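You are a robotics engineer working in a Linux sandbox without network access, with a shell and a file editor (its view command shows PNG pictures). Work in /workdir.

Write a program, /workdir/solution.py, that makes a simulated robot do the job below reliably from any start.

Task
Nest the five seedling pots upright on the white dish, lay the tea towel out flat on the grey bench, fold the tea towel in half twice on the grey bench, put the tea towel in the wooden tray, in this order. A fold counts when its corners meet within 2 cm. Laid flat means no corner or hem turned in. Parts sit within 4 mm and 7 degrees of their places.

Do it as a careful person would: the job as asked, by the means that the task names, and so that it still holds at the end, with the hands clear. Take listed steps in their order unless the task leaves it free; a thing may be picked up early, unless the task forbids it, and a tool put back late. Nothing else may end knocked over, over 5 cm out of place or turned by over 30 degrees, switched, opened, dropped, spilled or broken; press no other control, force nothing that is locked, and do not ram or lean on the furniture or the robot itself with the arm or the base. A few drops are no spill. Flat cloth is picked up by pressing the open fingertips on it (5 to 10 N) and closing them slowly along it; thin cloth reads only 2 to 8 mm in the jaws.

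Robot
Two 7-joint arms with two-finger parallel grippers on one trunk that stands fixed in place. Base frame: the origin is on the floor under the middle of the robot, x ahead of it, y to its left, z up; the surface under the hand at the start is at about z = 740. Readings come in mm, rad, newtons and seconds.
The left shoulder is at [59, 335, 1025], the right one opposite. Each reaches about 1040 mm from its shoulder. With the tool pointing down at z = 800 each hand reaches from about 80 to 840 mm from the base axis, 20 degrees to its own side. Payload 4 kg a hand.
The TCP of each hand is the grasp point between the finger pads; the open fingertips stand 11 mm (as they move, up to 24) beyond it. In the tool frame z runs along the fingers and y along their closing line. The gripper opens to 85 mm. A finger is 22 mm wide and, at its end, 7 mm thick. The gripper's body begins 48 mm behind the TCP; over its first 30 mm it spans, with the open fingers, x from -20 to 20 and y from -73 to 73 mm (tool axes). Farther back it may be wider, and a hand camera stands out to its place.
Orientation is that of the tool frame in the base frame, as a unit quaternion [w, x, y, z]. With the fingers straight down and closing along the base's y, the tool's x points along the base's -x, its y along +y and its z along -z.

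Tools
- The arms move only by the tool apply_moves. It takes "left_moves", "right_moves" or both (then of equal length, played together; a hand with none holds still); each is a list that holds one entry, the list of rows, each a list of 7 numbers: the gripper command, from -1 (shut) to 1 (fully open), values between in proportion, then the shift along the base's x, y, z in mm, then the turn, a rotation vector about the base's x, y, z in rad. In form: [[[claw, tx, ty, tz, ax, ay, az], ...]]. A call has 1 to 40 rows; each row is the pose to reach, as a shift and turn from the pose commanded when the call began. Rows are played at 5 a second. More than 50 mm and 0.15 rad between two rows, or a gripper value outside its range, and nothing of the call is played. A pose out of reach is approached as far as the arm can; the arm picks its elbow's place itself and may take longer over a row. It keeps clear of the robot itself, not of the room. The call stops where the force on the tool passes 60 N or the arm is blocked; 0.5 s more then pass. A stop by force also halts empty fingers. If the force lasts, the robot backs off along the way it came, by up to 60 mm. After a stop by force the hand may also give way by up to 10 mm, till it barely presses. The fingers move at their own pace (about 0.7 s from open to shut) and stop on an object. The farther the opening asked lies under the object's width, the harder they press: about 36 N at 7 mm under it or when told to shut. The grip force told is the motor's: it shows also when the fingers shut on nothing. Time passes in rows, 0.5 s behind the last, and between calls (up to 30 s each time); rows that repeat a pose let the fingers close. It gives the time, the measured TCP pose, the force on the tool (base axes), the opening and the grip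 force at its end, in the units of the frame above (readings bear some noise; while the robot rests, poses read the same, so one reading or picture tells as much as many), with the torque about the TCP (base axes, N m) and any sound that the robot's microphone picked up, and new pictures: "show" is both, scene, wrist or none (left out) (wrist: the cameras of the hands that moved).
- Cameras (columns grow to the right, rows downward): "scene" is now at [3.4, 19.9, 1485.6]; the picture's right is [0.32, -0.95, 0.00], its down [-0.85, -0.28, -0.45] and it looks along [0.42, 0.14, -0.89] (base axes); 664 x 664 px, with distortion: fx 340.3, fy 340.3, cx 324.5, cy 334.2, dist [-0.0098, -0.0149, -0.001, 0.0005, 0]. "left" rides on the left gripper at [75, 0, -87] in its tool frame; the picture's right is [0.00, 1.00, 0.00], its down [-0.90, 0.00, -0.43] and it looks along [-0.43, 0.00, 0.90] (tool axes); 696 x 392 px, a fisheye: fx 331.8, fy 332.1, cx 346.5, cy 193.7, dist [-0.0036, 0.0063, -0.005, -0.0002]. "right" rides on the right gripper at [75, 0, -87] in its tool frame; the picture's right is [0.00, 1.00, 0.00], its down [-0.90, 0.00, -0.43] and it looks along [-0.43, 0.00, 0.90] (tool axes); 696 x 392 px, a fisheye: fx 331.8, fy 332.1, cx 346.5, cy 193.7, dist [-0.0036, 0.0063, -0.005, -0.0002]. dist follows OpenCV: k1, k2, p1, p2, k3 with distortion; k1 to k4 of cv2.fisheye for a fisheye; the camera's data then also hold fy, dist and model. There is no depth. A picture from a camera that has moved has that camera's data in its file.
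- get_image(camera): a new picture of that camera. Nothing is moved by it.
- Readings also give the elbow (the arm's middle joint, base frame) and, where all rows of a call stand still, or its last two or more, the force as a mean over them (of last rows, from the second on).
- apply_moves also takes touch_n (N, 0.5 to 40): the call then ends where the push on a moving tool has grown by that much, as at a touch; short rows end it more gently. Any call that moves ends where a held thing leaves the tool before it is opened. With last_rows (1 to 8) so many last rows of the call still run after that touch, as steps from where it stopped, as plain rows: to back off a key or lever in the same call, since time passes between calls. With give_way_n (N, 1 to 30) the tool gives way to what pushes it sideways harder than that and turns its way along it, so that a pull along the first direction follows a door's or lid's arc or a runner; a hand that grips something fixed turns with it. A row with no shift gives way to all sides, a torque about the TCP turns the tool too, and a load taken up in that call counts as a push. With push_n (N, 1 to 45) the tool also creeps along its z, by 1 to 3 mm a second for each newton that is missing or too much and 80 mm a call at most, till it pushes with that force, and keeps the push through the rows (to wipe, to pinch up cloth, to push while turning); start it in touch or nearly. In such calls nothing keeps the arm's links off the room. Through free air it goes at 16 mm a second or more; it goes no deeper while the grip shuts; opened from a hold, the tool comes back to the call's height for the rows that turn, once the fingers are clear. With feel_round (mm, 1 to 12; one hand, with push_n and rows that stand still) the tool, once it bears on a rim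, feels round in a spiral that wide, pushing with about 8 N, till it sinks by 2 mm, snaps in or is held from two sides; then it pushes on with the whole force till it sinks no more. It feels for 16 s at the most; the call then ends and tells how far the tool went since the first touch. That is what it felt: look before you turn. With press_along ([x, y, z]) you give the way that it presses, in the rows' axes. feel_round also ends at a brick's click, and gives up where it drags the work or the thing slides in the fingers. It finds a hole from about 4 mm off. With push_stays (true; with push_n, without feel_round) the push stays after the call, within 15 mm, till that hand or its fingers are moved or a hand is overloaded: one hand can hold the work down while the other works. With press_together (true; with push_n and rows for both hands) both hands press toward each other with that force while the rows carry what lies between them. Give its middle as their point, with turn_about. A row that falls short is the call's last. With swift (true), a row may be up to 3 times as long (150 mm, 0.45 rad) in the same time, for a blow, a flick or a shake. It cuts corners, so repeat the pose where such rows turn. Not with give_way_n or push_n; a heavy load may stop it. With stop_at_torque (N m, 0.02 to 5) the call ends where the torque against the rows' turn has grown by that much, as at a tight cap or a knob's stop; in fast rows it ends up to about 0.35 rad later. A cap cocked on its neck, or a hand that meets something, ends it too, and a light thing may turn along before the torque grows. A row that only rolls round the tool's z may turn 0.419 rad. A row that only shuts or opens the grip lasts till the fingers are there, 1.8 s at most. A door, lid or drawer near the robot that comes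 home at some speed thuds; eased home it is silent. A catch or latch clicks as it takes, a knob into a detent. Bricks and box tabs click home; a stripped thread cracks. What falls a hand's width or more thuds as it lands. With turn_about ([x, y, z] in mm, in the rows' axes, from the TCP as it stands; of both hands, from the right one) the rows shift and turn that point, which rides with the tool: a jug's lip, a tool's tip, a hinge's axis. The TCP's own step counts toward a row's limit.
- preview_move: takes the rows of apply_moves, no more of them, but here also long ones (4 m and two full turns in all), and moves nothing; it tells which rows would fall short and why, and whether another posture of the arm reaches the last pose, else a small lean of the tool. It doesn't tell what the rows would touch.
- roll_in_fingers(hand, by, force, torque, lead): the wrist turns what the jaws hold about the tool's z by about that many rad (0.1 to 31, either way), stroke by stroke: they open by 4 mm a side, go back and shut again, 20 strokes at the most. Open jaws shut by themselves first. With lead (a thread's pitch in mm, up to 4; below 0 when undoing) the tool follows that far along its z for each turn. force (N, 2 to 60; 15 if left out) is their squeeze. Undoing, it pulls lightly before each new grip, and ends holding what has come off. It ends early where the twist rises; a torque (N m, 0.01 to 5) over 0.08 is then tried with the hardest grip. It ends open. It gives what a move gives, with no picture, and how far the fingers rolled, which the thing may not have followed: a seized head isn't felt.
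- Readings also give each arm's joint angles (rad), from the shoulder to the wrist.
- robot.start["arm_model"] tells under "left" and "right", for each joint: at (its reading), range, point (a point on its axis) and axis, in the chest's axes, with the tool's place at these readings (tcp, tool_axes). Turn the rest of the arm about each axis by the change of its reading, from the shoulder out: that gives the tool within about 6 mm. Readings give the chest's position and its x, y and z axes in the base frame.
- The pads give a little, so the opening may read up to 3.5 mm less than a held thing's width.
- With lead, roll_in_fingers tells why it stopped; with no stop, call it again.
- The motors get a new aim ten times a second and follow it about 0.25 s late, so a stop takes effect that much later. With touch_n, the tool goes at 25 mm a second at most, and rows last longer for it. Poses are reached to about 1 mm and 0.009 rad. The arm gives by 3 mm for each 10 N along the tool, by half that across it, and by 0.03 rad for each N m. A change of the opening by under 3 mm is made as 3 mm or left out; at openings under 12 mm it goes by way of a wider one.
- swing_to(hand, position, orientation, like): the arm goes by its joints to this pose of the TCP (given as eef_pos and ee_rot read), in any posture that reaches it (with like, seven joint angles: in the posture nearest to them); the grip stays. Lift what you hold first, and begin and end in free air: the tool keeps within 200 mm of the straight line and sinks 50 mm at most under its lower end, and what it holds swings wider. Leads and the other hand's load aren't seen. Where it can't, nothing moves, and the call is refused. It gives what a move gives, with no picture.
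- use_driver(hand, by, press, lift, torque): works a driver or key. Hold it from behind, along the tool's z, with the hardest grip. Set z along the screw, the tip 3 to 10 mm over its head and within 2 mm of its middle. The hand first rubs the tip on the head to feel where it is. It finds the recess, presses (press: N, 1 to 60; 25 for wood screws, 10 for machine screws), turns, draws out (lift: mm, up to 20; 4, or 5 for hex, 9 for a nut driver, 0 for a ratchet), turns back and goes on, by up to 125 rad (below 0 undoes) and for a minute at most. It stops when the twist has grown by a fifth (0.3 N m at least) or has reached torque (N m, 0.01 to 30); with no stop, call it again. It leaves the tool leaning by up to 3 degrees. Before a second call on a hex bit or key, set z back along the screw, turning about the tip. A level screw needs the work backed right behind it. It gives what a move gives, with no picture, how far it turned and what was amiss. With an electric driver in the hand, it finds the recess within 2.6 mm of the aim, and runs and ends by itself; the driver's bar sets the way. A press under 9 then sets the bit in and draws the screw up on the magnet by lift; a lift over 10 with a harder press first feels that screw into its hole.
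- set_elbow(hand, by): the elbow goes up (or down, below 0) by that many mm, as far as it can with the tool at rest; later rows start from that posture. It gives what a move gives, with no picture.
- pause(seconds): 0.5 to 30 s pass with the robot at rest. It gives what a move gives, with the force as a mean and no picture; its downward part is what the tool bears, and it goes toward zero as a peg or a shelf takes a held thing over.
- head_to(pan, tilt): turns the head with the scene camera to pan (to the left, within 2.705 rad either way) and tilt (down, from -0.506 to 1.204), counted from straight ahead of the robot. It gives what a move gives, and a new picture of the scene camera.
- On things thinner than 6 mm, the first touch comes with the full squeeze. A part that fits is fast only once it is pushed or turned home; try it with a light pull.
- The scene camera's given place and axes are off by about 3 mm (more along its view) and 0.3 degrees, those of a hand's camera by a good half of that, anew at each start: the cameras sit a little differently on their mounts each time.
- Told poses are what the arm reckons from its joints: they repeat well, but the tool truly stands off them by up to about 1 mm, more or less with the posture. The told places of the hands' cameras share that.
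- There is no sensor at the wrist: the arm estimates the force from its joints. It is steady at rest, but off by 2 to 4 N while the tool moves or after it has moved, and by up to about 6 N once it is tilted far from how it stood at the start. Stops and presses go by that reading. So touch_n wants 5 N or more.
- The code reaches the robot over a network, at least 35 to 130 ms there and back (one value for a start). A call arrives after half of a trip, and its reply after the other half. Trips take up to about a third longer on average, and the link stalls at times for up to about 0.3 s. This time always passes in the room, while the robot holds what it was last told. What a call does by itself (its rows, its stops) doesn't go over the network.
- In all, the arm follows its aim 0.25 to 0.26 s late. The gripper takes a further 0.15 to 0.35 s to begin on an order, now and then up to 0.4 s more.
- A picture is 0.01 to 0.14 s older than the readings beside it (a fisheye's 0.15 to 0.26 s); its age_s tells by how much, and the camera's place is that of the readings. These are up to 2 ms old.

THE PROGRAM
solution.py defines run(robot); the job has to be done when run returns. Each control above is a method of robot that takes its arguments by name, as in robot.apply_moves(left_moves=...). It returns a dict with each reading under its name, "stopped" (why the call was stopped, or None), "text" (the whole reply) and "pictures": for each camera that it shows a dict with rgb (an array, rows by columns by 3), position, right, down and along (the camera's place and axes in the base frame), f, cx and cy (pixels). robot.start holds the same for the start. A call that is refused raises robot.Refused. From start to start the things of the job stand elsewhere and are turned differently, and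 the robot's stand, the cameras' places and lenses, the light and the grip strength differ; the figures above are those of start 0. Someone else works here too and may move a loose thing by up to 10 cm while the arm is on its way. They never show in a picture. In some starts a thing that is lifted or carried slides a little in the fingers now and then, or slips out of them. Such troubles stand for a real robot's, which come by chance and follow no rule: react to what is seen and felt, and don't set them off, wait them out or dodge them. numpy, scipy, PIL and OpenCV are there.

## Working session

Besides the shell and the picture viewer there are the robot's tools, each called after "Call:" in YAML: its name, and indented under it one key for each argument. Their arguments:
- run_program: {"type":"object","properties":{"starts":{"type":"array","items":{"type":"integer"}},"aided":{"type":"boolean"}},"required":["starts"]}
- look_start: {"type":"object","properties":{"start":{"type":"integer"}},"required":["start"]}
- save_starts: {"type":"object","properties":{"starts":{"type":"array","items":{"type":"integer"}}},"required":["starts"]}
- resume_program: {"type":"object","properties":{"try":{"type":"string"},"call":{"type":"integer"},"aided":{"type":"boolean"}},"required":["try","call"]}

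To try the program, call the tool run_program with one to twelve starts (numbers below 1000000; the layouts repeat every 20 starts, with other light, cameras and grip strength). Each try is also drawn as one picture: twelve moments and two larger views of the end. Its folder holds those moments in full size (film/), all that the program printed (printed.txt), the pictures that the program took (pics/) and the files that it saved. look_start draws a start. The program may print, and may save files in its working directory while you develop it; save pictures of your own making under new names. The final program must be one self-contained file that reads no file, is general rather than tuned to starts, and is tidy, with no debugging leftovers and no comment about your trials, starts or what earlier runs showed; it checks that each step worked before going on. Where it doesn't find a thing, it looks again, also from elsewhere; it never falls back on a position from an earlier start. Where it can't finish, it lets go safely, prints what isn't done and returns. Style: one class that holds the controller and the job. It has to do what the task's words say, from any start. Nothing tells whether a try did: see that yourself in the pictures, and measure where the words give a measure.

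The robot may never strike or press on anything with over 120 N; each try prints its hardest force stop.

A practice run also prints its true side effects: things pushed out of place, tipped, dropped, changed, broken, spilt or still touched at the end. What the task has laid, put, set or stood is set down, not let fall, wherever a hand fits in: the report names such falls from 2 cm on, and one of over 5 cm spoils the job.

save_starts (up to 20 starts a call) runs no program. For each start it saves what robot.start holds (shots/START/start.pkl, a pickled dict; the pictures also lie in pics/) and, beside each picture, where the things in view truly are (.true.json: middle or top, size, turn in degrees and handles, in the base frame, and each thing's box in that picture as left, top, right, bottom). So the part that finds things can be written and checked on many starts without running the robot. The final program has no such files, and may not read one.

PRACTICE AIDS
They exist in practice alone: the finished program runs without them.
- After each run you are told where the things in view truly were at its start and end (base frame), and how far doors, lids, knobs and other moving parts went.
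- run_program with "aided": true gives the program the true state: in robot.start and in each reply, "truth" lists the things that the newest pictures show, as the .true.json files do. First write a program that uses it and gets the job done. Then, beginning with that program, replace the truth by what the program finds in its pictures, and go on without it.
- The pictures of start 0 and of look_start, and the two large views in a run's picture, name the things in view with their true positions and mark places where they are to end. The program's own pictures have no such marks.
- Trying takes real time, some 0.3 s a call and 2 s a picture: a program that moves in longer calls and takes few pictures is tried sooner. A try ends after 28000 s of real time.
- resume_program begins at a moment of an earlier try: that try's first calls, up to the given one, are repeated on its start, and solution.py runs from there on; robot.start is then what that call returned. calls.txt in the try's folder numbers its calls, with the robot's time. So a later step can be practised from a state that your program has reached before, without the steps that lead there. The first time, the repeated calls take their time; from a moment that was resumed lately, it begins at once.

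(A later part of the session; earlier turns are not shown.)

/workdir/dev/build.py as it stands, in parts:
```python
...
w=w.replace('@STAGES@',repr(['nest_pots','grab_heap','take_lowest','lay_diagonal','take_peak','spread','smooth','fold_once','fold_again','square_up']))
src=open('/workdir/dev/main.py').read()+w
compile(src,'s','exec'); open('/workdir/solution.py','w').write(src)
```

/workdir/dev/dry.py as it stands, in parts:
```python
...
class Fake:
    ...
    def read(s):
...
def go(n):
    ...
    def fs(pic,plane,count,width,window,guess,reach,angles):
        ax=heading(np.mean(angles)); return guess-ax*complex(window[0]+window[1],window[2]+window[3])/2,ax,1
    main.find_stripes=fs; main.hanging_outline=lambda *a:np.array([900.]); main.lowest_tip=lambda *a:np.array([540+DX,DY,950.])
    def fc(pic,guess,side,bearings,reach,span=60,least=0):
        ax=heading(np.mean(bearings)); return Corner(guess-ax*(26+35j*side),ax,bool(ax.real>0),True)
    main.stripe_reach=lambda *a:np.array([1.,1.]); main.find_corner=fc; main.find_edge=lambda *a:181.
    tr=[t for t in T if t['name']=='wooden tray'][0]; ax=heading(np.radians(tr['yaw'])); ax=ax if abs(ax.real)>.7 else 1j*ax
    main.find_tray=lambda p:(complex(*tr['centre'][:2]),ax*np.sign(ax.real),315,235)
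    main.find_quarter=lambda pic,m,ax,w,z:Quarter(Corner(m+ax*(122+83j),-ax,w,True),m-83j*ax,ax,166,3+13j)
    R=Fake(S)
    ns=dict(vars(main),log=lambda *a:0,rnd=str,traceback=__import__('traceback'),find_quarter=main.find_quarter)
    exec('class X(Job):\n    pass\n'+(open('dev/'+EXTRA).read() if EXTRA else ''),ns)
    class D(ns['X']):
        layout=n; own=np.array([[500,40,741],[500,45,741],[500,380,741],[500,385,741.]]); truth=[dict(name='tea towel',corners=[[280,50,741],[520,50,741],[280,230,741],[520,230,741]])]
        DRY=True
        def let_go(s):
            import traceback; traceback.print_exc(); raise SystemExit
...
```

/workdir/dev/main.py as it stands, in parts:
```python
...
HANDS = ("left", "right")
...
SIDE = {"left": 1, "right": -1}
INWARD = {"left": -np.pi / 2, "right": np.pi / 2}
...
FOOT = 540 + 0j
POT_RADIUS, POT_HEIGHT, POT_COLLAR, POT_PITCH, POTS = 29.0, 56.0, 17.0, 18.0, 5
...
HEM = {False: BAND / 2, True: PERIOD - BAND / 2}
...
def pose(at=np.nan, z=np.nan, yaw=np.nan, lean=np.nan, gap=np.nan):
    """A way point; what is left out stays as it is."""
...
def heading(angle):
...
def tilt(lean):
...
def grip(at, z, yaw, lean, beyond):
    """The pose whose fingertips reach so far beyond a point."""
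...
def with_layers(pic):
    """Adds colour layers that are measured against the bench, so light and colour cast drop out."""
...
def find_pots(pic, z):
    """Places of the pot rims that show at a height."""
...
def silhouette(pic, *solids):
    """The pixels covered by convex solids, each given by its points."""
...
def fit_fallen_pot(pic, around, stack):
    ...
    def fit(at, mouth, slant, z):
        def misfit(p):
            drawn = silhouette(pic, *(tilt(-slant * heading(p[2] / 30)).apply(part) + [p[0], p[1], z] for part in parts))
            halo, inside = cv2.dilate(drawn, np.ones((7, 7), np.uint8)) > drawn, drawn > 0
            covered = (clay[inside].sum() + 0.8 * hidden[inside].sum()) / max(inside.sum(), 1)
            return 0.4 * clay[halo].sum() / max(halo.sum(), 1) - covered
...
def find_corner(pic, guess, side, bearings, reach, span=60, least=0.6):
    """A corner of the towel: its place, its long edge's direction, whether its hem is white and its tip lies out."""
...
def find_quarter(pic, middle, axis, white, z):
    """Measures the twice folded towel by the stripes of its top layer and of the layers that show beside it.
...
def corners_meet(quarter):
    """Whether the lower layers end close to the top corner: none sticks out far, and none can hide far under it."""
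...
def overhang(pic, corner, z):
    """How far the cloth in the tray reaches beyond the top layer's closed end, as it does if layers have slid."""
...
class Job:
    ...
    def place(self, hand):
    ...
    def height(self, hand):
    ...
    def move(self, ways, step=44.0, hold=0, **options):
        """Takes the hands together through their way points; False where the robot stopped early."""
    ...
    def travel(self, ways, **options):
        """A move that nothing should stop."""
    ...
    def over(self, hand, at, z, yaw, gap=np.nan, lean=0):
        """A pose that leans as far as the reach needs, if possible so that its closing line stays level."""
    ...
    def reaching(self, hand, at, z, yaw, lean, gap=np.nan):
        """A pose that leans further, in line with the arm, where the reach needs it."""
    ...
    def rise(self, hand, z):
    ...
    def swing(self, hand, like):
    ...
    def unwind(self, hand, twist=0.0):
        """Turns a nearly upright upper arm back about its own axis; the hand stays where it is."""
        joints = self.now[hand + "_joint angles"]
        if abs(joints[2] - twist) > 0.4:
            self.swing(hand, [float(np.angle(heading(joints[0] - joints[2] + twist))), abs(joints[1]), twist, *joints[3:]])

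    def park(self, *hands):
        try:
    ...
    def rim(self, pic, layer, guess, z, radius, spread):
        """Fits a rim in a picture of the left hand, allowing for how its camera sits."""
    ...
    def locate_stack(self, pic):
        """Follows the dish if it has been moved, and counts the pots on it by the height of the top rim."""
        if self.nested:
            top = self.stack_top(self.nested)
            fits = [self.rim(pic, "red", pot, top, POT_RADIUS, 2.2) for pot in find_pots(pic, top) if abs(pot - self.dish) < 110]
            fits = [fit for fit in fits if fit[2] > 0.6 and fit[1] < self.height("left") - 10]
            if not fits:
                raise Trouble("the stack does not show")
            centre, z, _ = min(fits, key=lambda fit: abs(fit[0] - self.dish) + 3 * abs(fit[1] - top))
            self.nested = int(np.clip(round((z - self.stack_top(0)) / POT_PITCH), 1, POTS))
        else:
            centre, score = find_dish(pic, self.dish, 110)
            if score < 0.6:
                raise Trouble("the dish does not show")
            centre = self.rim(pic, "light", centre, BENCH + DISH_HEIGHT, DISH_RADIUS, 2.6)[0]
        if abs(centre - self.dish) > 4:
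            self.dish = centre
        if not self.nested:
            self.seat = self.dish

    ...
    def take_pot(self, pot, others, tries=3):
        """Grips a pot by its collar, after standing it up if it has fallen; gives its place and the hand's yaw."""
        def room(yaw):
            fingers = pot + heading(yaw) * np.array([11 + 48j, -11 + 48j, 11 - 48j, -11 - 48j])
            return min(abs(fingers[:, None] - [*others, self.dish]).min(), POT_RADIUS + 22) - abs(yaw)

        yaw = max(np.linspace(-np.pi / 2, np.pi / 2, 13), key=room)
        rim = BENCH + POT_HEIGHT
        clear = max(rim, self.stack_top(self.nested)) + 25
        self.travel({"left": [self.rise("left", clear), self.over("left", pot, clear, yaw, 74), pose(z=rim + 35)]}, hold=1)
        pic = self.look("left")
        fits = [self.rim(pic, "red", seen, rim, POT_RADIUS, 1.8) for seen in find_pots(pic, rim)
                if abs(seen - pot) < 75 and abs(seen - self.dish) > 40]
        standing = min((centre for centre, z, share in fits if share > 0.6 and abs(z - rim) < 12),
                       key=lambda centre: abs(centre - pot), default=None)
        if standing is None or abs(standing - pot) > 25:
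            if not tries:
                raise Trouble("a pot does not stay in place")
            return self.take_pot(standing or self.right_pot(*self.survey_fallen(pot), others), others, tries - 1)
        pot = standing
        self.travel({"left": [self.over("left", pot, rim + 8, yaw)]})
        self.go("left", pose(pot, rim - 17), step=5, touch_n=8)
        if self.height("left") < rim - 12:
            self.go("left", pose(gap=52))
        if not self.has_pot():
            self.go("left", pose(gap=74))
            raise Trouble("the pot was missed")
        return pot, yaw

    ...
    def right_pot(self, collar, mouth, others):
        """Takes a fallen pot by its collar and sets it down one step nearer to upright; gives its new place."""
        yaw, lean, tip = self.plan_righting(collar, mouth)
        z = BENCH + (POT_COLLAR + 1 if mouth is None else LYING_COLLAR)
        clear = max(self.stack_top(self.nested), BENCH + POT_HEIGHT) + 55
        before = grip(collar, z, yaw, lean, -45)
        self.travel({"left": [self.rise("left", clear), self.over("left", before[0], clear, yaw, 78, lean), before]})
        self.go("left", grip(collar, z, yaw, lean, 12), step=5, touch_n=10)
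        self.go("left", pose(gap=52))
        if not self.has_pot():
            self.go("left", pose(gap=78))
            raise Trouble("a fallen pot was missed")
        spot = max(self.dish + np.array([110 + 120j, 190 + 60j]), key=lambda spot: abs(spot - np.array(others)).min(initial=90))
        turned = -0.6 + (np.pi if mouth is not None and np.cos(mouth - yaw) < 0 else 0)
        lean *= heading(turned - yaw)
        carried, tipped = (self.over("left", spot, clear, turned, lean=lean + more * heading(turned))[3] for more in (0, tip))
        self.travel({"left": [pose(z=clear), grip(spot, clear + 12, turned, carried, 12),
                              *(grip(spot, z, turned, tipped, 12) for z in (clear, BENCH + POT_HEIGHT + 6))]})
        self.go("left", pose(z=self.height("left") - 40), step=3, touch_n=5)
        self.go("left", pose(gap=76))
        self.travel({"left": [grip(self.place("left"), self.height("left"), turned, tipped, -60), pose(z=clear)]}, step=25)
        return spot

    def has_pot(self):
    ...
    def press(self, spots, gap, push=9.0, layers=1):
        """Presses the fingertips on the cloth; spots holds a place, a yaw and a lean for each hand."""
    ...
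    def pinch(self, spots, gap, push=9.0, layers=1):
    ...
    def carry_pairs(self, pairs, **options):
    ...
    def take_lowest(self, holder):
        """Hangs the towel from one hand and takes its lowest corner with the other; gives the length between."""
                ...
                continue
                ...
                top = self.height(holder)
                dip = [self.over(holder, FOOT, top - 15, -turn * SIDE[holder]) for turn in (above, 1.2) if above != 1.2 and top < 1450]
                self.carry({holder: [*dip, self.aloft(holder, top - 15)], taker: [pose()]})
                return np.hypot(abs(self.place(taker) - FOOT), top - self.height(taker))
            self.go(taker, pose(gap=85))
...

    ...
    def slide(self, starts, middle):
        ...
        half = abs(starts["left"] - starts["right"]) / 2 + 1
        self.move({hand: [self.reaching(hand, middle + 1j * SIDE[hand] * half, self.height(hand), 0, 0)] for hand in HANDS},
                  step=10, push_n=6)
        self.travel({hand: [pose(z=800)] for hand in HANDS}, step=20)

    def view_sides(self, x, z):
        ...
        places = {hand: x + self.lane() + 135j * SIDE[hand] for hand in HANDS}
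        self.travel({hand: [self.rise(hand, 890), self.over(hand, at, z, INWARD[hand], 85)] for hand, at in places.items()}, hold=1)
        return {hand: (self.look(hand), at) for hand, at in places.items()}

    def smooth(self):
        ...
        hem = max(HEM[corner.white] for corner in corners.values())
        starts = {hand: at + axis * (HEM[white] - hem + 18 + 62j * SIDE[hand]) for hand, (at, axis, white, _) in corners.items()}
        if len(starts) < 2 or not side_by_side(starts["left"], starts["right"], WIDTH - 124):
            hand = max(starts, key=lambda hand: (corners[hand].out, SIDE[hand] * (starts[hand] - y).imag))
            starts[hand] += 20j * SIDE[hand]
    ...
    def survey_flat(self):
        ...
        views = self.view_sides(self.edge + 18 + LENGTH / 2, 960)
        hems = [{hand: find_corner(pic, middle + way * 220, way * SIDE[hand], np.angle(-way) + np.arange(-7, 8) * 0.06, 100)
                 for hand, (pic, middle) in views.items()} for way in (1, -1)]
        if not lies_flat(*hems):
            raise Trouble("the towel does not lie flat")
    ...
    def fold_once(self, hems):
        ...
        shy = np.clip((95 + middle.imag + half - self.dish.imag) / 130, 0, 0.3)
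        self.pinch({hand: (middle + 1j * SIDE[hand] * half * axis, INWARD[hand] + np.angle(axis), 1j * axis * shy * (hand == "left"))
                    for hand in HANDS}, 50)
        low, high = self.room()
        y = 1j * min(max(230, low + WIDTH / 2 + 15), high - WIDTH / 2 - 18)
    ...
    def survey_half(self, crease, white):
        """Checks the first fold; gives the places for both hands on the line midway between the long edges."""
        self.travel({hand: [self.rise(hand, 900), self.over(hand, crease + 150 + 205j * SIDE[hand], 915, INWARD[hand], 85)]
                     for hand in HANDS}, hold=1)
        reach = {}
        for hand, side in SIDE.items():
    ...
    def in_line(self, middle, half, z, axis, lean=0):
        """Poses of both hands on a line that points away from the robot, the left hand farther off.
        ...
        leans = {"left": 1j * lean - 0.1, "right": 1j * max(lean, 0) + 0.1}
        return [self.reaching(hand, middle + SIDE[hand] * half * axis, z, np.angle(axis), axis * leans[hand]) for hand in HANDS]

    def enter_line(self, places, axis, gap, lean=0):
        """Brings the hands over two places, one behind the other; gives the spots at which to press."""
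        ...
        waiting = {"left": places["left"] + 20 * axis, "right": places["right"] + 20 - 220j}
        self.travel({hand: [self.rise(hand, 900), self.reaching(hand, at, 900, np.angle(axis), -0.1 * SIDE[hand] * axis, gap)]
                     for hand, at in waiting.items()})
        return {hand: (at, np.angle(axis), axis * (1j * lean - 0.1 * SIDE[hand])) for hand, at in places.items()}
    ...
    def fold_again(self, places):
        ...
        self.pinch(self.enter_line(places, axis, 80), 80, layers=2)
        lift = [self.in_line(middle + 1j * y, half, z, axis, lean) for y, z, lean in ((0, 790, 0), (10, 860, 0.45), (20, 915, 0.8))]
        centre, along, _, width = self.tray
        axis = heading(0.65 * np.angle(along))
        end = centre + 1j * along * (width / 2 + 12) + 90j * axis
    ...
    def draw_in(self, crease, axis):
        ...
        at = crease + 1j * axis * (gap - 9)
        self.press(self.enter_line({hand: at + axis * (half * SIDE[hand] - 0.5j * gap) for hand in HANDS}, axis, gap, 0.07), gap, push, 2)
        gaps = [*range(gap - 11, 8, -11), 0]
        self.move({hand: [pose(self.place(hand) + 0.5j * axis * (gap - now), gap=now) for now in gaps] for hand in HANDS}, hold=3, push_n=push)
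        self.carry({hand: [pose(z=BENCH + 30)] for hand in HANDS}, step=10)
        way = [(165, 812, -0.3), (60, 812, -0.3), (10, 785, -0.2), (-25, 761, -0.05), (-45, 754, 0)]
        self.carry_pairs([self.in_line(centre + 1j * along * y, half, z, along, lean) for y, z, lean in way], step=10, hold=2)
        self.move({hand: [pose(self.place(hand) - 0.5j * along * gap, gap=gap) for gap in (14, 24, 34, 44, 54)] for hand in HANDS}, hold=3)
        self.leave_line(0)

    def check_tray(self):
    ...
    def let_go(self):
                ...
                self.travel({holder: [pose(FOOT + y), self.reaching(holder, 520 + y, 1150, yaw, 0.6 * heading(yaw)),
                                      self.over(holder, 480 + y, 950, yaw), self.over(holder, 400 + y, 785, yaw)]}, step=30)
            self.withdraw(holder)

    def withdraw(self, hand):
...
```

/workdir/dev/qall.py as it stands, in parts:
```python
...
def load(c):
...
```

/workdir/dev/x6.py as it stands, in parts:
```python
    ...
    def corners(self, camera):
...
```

```bash
cd /workdir; cp dev/main.py dev/main_v17.py; python - <<'EOF'
import ast
src=open('dev/main.py').read()
old=src
R=[
("""            drawn = silhouette(pic, *(tilt(-slant * heading(p[2] / 30)).apply(part) + [p[0], p[1], z] for part in parts))
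""","""            drawn = silhouette(pic, *(tilt(-slant * heading(p[2] / 30)).apply(part) + [p[0], p[1], z]
                                      for part in parts))
"""),
("""            self.swing(hand, [float(np.angle(heading(joints[0] - joints[2] + twist))), abs(joints[1]), twist, *joints[3:]])
""","""            self.swing(hand, [float(np.angle(heading(joints[0] - joints[2] + twist))), abs(joints[1]), twist,
                              *joints[3:]])
"""),
("""            fits = [self.rim(pic, "red", pot, top, POT_RADIUS, 2.2) for pot in find_pots(pic, top) if abs(pot - self.dish) < 110]
""","""            fits = [self.rim(pic, "red", pot, top, POT_RADIUS, 2.2) for pot in find_pots(pic, top)
                    if abs(pot - self.dish) < 110]
"""),
("""        self.travel({"left": [self.rise("left", clear), self.over("left", pot, clear, yaw, 74), pose(z=rim + 35)]}, hold=1)
""","""        self.travel({"left": [self.rise("left", clear), self.over("left", pot, clear, yaw, 74), pose(z=rim + 35)]},
                    hold=1)
"""),
("""        spot = max(self.dish + np.array([110 + 120j, 190 + 60j]), key=lambda spot: abs(spot - np.array(others)).min(initial=90))
""","""        spot = max(self.dish + np.array([110 + 120j, 190 + 60j]),
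                   key=lambda spot: abs(spot - np.array(others)).min(initial=90))
"""),
("""        carried, tipped = (self.over("left", spot, clear, turned, lean=lean + more * heading(turned))[3] for more in (0, tip))
""","""        carried, tipped = (self.over("left", spot, clear, turned, lean=lean + more * heading(turned))[3]
                           for more in (0, tip))
"""),
("""        self.travel({"left": [grip(self.place("left"), self.height("left"), turned, tipped, -60), pose(z=clear)]}, step=25)
""","""        self.travel({"left": [grip(self.place("left"), self.height("left"), turned, tipped, -60), pose(z=clear)]},
                    step=25)
"""),
("""                dip = [self.over(holder, FOOT, top - 15, -turn * SIDE[holder]) for turn in (above, 1.2) if above != 1.2 and top < 1450]
""","""                dip = [self.over(holder, FOOT, top - 15, -turn * SIDE[holder]) for turn in (above, 1.2)
                       if above != 1.2 and top < 1450]
"""),
("""        self.move({hand: [self.reaching(hand, middle + 1j * SIDE[hand] * half, self.height(hand), 0, 0)] for hand in HANDS},
                  step=10, push_n=6)
""","""        self.move({hand: [self.reaching(hand, middle + 1j * SIDE[hand] * half, self.height(hand), 0, 0)]
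                   for hand in HANDS}, step=10, push_n=6)
"""),
("""        self.travel({hand: [self.rise(hand, 890), self.over(hand, at, z, INWARD[hand], 85)] for hand, at in places.items()}, hold=1)
""","""        self.travel({hand: [self.rise(hand, 890), self.over(hand, at, z, INWARD[hand], 85)]
                     for hand, at in places.items()}, hold=1)
"""),
("""        starts = {hand: at + axis * (HEM[white] - hem + 18 + 62j * SIDE[hand]) for hand, (at, axis, white, _) in corners.items()}
""","""        starts = {hand: at + axis * (HEM[white] - hem + 18 + 62j * SIDE[hand])
                  for hand, (at, axis, white, _) in corners.items()}
"""),
("""        hems = [{hand: find_corner(pic, middle + way * 220, way * SIDE[hand], np.angle(-way) + np.arange(-7, 8) * 0.06, 100)
""","""        hems = [{hand: find_corner(pic, middle + way * 220, way * SIDE[hand],
                                   np.angle(-way) + np.arange(-7, 8) * 0.06, 100)
"""),
("""        self.pinch({hand: (middle + 1j * SIDE[hand] * half * axis, INWARD[hand] + np.angle(axis), 1j * axis * shy * (hand == "left"))
                    for hand in HANDS}, 50)
""","""        self.pinch({hand: (middle + 1j * SIDE[hand] * half * axis, INWARD[hand] + np.angle(axis),
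                           1j * axis * shy * (hand == "left")) for hand in HANDS}, 50)
"""),
("""        self.travel({hand: [self.rise(hand, 900), self.over(hand, crease + 150 + 205j * SIDE[hand], 915, INWARD[hand], 85)]
""","""        self.travel({hand: [self.rise(hand, 900),
                            self.over(hand, crease + 150 + 205j * SIDE[hand], 915, INWARD[hand], 85)]
"""),
("""        return [self.reaching(hand, middle + SIDE[hand] * half * axis, z, np.angle(axis), axis * leans[hand]) for hand in HANDS]
""","""        return [self.reaching(hand, middle + SIDE[hand] * half * axis, z, np.angle(axis), axis * leans[hand])
                for hand in HANDS]
"""),
("""        self.travel({hand: [self.rise(hand, 900), self.reaching(hand, at, 900, np.angle(axis), -0.1 * SIDE[hand] * axis, gap)]
""","""        self.travel({hand: [self.rise(hand, 900),
                            self.reaching(hand, at, 900, np.angle(axis), -0.1 * SIDE[hand] * axis, gap)]
"""),
("""        lift = [self.in_line(middle + 1j * y, half, z, axis, lean) for y, z, lean in ((0, 790, 0), (10, 860, 0.45), (20, 915, 0.8))]
""","""        lift = [self.in_line(middle + 1j * y, half, z, axis, lean)
                for y, z, lean in ((0, 790, 0), (10, 860, 0.45), (20, 915, 0.8))]
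"""),
("""        self.move({hand: [pose(self.place(hand) + 0.5j * axis * (gap - now), gap=now) for now in gaps] for hand in HANDS}, hold=3, push_n=push)
""","""        self.move({hand: [pose(self.place(hand) + 0.5j * axis * (gap - now), gap=now) for now in gaps]
                   for hand in HANDS}, hold=3, push_n=push)
"""),
("""        self.carry_pairs([self.in_line(centre + 1j * along * y, half, z, along, lean) for y, z, lean in way], step=10, hold=2)
""","""        self.carry_pairs([self.in_line(centre + 1j * along * y, half, z, along, lean) for y, z, lean in way],
                         step=10, hold=2)
"""),
("""        self.move({hand: [pose(self.place(hand) - 0.5j * along * gap, gap=gap) for gap in (14, 24, 34, 44, 54)] for hand in HANDS}, hold=3)
""","""        self.move({hand: [pose(self.place(hand) - 0.5j * along * gap, gap=gap) for gap in (14, 24, 34, 44, 54)]
                   for hand in HANDS}, hold=3)
"""),
("""                                      self.over(holder, 480 + y, 950, yaw), self.over(holder, 400 + y, 785, yaw)]}, step=30)
""","""                                      self.over(holder, 480 + y, 950, yaw), self.over(holder, 400 + y, 785, yaw)]},
                            step=30)
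"""),
]
for a,b in R:
    assert src.count(a)==1,a
    src=src.replace(a,b)
assert ast.dump(ast.parse(src))==ast.dump(ast.parse(old))
a="""        self.press(self.enter_line({hand: at + axis * (half * SIDE[hand] - 0.5j * gap) for hand in HANDS}, axis, gap, 0.07), gap, push, 2)
"""
b="""        places = {hand: at + axis * (half * SIDE[hand] - 0.5j * gap) for hand in HANDS}
        self.press(self.enter_line(places, axis, gap, 0.07), gap, push, 2)
"""
assert src.count(a)==1
src=src.replace(a,b)
open('dev/main.py','w').write(src)
EOF
awk 'length>120 {print NR": "$0}' dev/main.py
sed -i 's/,166,3+13j)/,166,12,13); main.overhang=lambda *a:0/' dev/dry.py
python dev/dry.py 1 16 19 2>&1 | grep -v " -[0-9]" | head -80
```

```text
1 time 364
16 time 368
    ('fold_again', 1183, 'clash fore/fore') 7.09
    ('fold_again', 1183, 'clash fore/wrist') 6.39
    ('fold_again', 1185, 'clash fore/fore') 0.77
    ('leave_line', 1167, 'clash back/camera') 14.86
    ('leave_line', 1169, 'clash back/camera') 5.67
    ('draw_in', 1220, 'clash fore/wrist') 6.62
    ('draw_in', 1224, 'clash fore/fore') 0.42
    ('draw_in', 1226, 'clash back/camera') 0.17
    ('draw_in', 1228, 'clash back/camera') 0.24
19 time 367
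    ('leave_line', 1167, 'clash back/camera') 12.14
    ('leave_line', 1169, 'clash back/camera') 1.08
    ('draw_in', 1226, 'clash back/camera') 2.74
    ('draw_in', 1228, 'clash back/camera') 5.24
    ('draw_in', 1228, 'right short') 2.77
    ('swing_to', 51, 'swing right') 1
```

```bash
cd /workdir; ls -t dev | head -14; ls runs | tail -5; for f in $(ls -t dev/*.py | grep -v main | grep -v dry | head -2); do echo "== $f"; cat $f | head -60; done; nproc
```

```text
dry.py
main.py
main_v17.py
main_v16.py
qf2.py
qset.py
qfeat.py
qall.py
x18.py
main_v15.py
x16.py
x17.py
t_fallen.py
build.py
032_start231
032_start235
032_start236
032_start238
032_start239
== dev/qf2.py
import sys,pickle,numpy as np
sys.path.insert(0,'/workdir/dev')
from main import *
from multiprocessing import Pool
def rect(r):
    pic=with_layers(pickle.load(open(r['f'],'rb'))['pic']); white=r['white']; middle,axis,z=r['middle'],r['axis'],r['z']
    guess = middle + axis * (FOLDED_LENGTH / 2 - HEM[white] - 97.5)
    end, back, quality = find_stripes(pic, level(z), 5, FOLDED_WIDTH, (-30, 225, -20, FOLDED_WIDTH + 20), guess, 21, np.angle(-axis) + np.arange(-4, 5) * 0.05)
    cells = grid(-HEM[white] - 35, 275-HEM[white], -50, 200, 1.0)
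    return dict(r,cells=cells,**{k:sample(pic, k, level(z)(end + back * cells)) for k in ('blue','light','red','yellow')})
if __name__=='__main__':
    F=[r for r in pickle.load(open('/tmp/qfeat.pkl','rb')) if r['quality']>0.795 or r['w']<140]
    pickle.dump(Pool(8).map(rect,F),open('/tmp/qrect.pkl','wb'))
== dev/qset.py
import sys,glob,pickle,numpy as np
sys.path.insert(0,'/workdir/dev')
import main as M
from multiprocessing import Pool
def one(f):
    p=pickle.load(open(f,'rb'))
    t=[t for t in p['truth'] if t['name']=='tea towel']
    if not t: return
    own=np.array(t[0]['own_corners']); c=own[:,0]+1j*own[:,1]; mid=complex(*t[0]['centre'][:2])
    tray=[x for x in p['truth'] if x['name'] in('linen tray',)]
    pic=M.with_layers(p['pic'])
    med=complex(np.median(c.real),np.median(c.imag))
    axis=M.unit((med-mid)/(122+82j))
    intray=own[:,2].min()>745 and mid.imag<20
    z=757 if intray else 751
    best=None
    for white in (True,False):
        try: q=M.find_quarter(pic,mid,axis,white,z)
        except M.Trouble: continue
        k=[1,2] if white else [0,3]
        e=abs(c[k]-q.corner.at).min()-0.8*(own[k,2].max()-own[:,2].max())
        if best is None or e<best[0]: best=e,white,q
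    return dict(f=f,own=own,c=c,middle=mid,axis=axis,z=z,intray=intray,spread=abs(c[:,None]-c).max(),best=best and (best[0],best[1]))
if __name__=='__main__':
    fs=sorted(f for f in glob.glob('runs/*/*survey_quarter*.pkl') if f[5:8]>='021')
    R=[r for r in Pool(8).map(one,fs) if r]
    pickle.dump(R,open('/tmp/qset.pkl','wb'))
    print(len(R),sum(r['best'] is not None for r in R),sum(r['best'] is not None and r['best'][0]<12 for r in R))
2
```

```bash
cd /workdir; cat > /tmp/chk.py <<'EOF'
import sys,pickle,numpy as np
sys.path.insert(0,'/workdir/dev')
import main as M
R=pickle.load(open('/tmp/qset.pkl','rb'))
R=[r for r in R if r['best'] and r['f'][5:8]>='031']
n=0
for r in R[::3][:14]:
    pic=M.with_layers(pickle.load(open(r['f'],'rb'))['pic'])
    try:
        q=M.find_quarter(pic,r['middle'],r['axis'],r['best'][1],r['z'])
        print(r['intray'],round(r['spread'],1),M.corners_meet(q),round(q.fringe,1),round(q.spread,1),round(q.width,1),round(M.overhang(pic,q.corner,r['z']),1))
    except M.Trouble as t: print(r['intray'],round(r['spread'],1),t)
EOF
time python /tmp/chk.py; python -m pyflakes dev/main.py 2>&1 | head
```

```text
False 18.6 True 14.0 15.8 155.0 -30.0
False 19.0 False 5.0 40.4 153.0 -30.0
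False 18.2 True 7.0 9.4 163.0 -30.0
True 21.6 False 17.0 22.3 155.0 6.0
False 23.8 False -0.0 37.2 177.0 -30.0
False 13.0 True 11.0 11.0 170.0 -30.0
True 19.7 True 12.0 12.5 157.0 9.0
True 24.4 False -0.0 28.6 165.0 -5.0
False 118.1 False 54.0 96.7 152.0 -30.0
False 11.7 True 10.0 10.0 164.0 -30.0
False 12.8 True 9.0 13.8 165.0 -30.0
False 12.6 True 15.0 15.0 155.0 -30.0
False 46.0 False 27.0 30.6 170.0 -30.0
True 13.2 True 8.0 9.6 158.0 8.0
python3.13: No module named pyflakes
real	0m1.725s
user	0m1.654s
sys	0m0.148s
```

```bash
cd /workdir; for d in runs/032_*; do echo "$d $(tail -1 $d/calls.txt | cut -c1-60) | $(stat -c %y $d/printed.txt | cut -c12-19) | $(ls -tr $d/*.pkl 2>/dev/null | head -1 | xargs stat -c %y | cut -c12-19) | $(head -1 $d/printed.txt | cut -c1-70) | $(tail -1 $d/printed.txt | cut -c1-70)"; done; grep -n "time.time\|deadline" dev/x18.py dev/x17.py dev/x16.py dev/build.py | head
```

```text
runs/032_start222 193 292.0 s apply_moves | 21:02:02 | 20:53:21 | Starting the towel again: the towel slipped out | Starting the towel again: the towel slipped out
runs/032_start225 283 552.7 s apply_moves | 21:12:08 | 20:53:59 | Trying a pot again: the pot has moved | Starting the towel again: the corners of the second fold do not meet
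runs/032_start226 265 488.4 s apply_moves | 20:53:43 | 20:53:52 |  | 
runs/032_start227 295 525.1 s apply_moves | 20:53:46 | 20:53:54 |  | 
runs/032_start228 294 529.9 s apply_moves | 20:53:48 | 20:53:57 |  | 
runs/032_start229 266 449.9 s apply_moves | 21:08:40 | 20:53:53 | Starting the towel again: the towel does not lie flat | Starting the towel again: the towel does not lie flat
runs/032_start230 218 361.5 s apply_moves | 21:04:34 | 20:53:18 | Starting the towel again: stopped in row 5 (left hand): the arm was bl | Starting the towel again: stopped in row 5 (left hand): the arm was bl
runs/032_start231 245 477.8 s apply_moves | 20:53:10 | 20:53:21 |  | 
runs/032_start235 245 426.6 s apply_moves | 21:06:35 | 20:53:59 | Trying a pot again: the pot has moved | Starting the towel again: the towel does not lie flat
runs/032_start236 253 488.8 s apply_moves | 20:53:10 | 20:53:21 |  | 
runs/032_start238 317 638.2 s apply_moves | 20:54:15 | 20:53:15 | Trying a pot again: a pot does not show clearly | Trying a pot again: the pot slipped out
runs/032_start239 280 502.3 s apply_moves | 21:10:05 | 20:53:21 | Starting the towel again: the corners of the second fold do not meet | Starting the towel again: the corners of the second fold do not meet
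```

```bash
cd /workdir; grep -n "time\.\|PATIENCE" solution.py | head -20; ls runs/032_start225 | head -30; tail -5 runs/032_start225/log.txt 2>/dev/null | cut -c1-200; tail -3 runs/032_start225/calls.txt; wc -l runs/032_start225/calls.txt
```

```text
39:PATIENCE = 6500.0
1258:        while self.now["time_s"] < PATIENCE:
1290:T0 = time.time()
1362:        log(f"{s['time_s']:.0f}s/{time.time()-T0:.0f} {where()}", *[
calls.txt
film
film.png
log.txt
pics
printed.txt
s001_locate_dish_597_scene.pkl
s002_locate_dish_600_left.pkl
s003_locate_dish_610_left.pkl
s004_locate_dish_610_left.pkl
s005_nest_pots_665_left.pkl
s006_take_pot_697_left.pkl
s007_set_pot_785_left.pkl
s008_take_pot_697_left.pkl
s009_survey_fallen_723_left.pkl
s010_survey_stack_648_left.pkl
s011_nest_pots_665_left.pkl
s012_take_pot_697_left.pkl
s013_set_pot_785_left.pkl
s014_take_pot_697_left.pkl
s015_set_pot_785_left.pkl
s016_take_pot_697_left.pkl
s017_set_pot_785_left.pkl
s018_survey_stack_648_left.pkl
s019_nest_pots_665_left.pkl
s020_take_pot_697_left.pkl
s021_set_pot_785_left.pkl
s022_survey_stack_648_left.pkl
s023_locate_tray_569_scene.pkl
s024_grab_heap_843_scene.pkl
546s/1101 park_560 | l 450.4+559.5j z1000.1 F[-0.2,-1.9,-1.2] gap 85.2 gf 0 J[-0.8,0.4,-0.4,1.5,0.2,1.3,1.6] 
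547s/1101 withdraw_1253 | r 479.6+53.9j z949.5 F[0.6,-0.4,1.5] gap 85.2 gf 0 J[0.2,0.7,-0.9,1.3,0.4,1.1,0.6] 
551s/1103 park_560 | r 450.0-559.7j z1000.3 F[0.1,-0.2,1.6] gap 85.2 gf 0 J[-1.1,0.5,-0.9,1.5,0.4,1.4,1.4] 
552s/1104 park_560 | l 450.1+560.0j z1000.0 F[-0.2,-0.4,-0.3] gap 85.2 gf 0 J[-0.8,0.4,-0.4,1.5,0.2,1.3,1.6] | r 449.6-560.2j z999.9 F[0.8,0.3,1.2] gap 85.2 gf 0 J[-1.1,0.5,-0.9,1.5,0.4,1.4,1.4] 
553s/1104 park_560 | l 450.2+560.0j z1000.0 F[-0.3,-1.1,0.0] gap 85.2 gf 0 J[-0.8,0.4,-0.4,1.5,0.2,1.3,1.6] | r 450.9-560.1j z1000.3 F[1.3,-0.5,0.6] gap 85.2 gf 0 J[-1.1,0.5,-0.9,1.5,0.4,1.4,1.4] 
281 550.6 s apply_moves
282 551.7 s apply_moves
283 552.7 s apply_moves
283 runs/032_start225/calls.txt
```

```bash
cd /workdir; du -sh runs/032_start225/pics runs/032_start225/film runs; ls runs/032_start225/pics | wc -l; df -h /workdir | tail -1; for d in runs/031_*; do echo "$d $(ls $d/pics | wc -l) $(du -sm $d/pics | cut -f1) $(tail -1 $d/calls.txt)"; done; cp dev/main.py solution.py; cmp dev/main.py solution.py; python -c "import solution; print(solution.PATIENCE)"; rm -rf __pycache__
```

```text
27M	runs/032_start225/pics
2.0M	runs/032_start225/film
24G	runs
140
/dev/vda        252G   27G   55G  33% /
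runs/031_start200 552 102 1027 1828.5 s apply_moves
runs/031_start201 520 97 1059 2116.1 s apply_moves
runs/031_start203 524 106 973 1781.6 s apply_moves
runs/031_start204 594 107 1135 2050.7 s apply_moves
runs/031_start208 478 81 893 1699.0 s apply_moves
runs/031_start210 490 87 989 1863.4 s apply_moves
runs/031_start212 436 80 856 1673.1 s apply_moves
runs/031_start213 456 82 978 1893.2 s apply_moves
runs/031_start214 430 78 873 1652.2 s apply_moves
runs/031_start216 450 92 922 1796.8 s apply_moves
runs/031_start217 554 102 1017 1875.2 s apply_moves
runs/031_start219 380 72 821 1676.0 s apply_moves
13200.0
```

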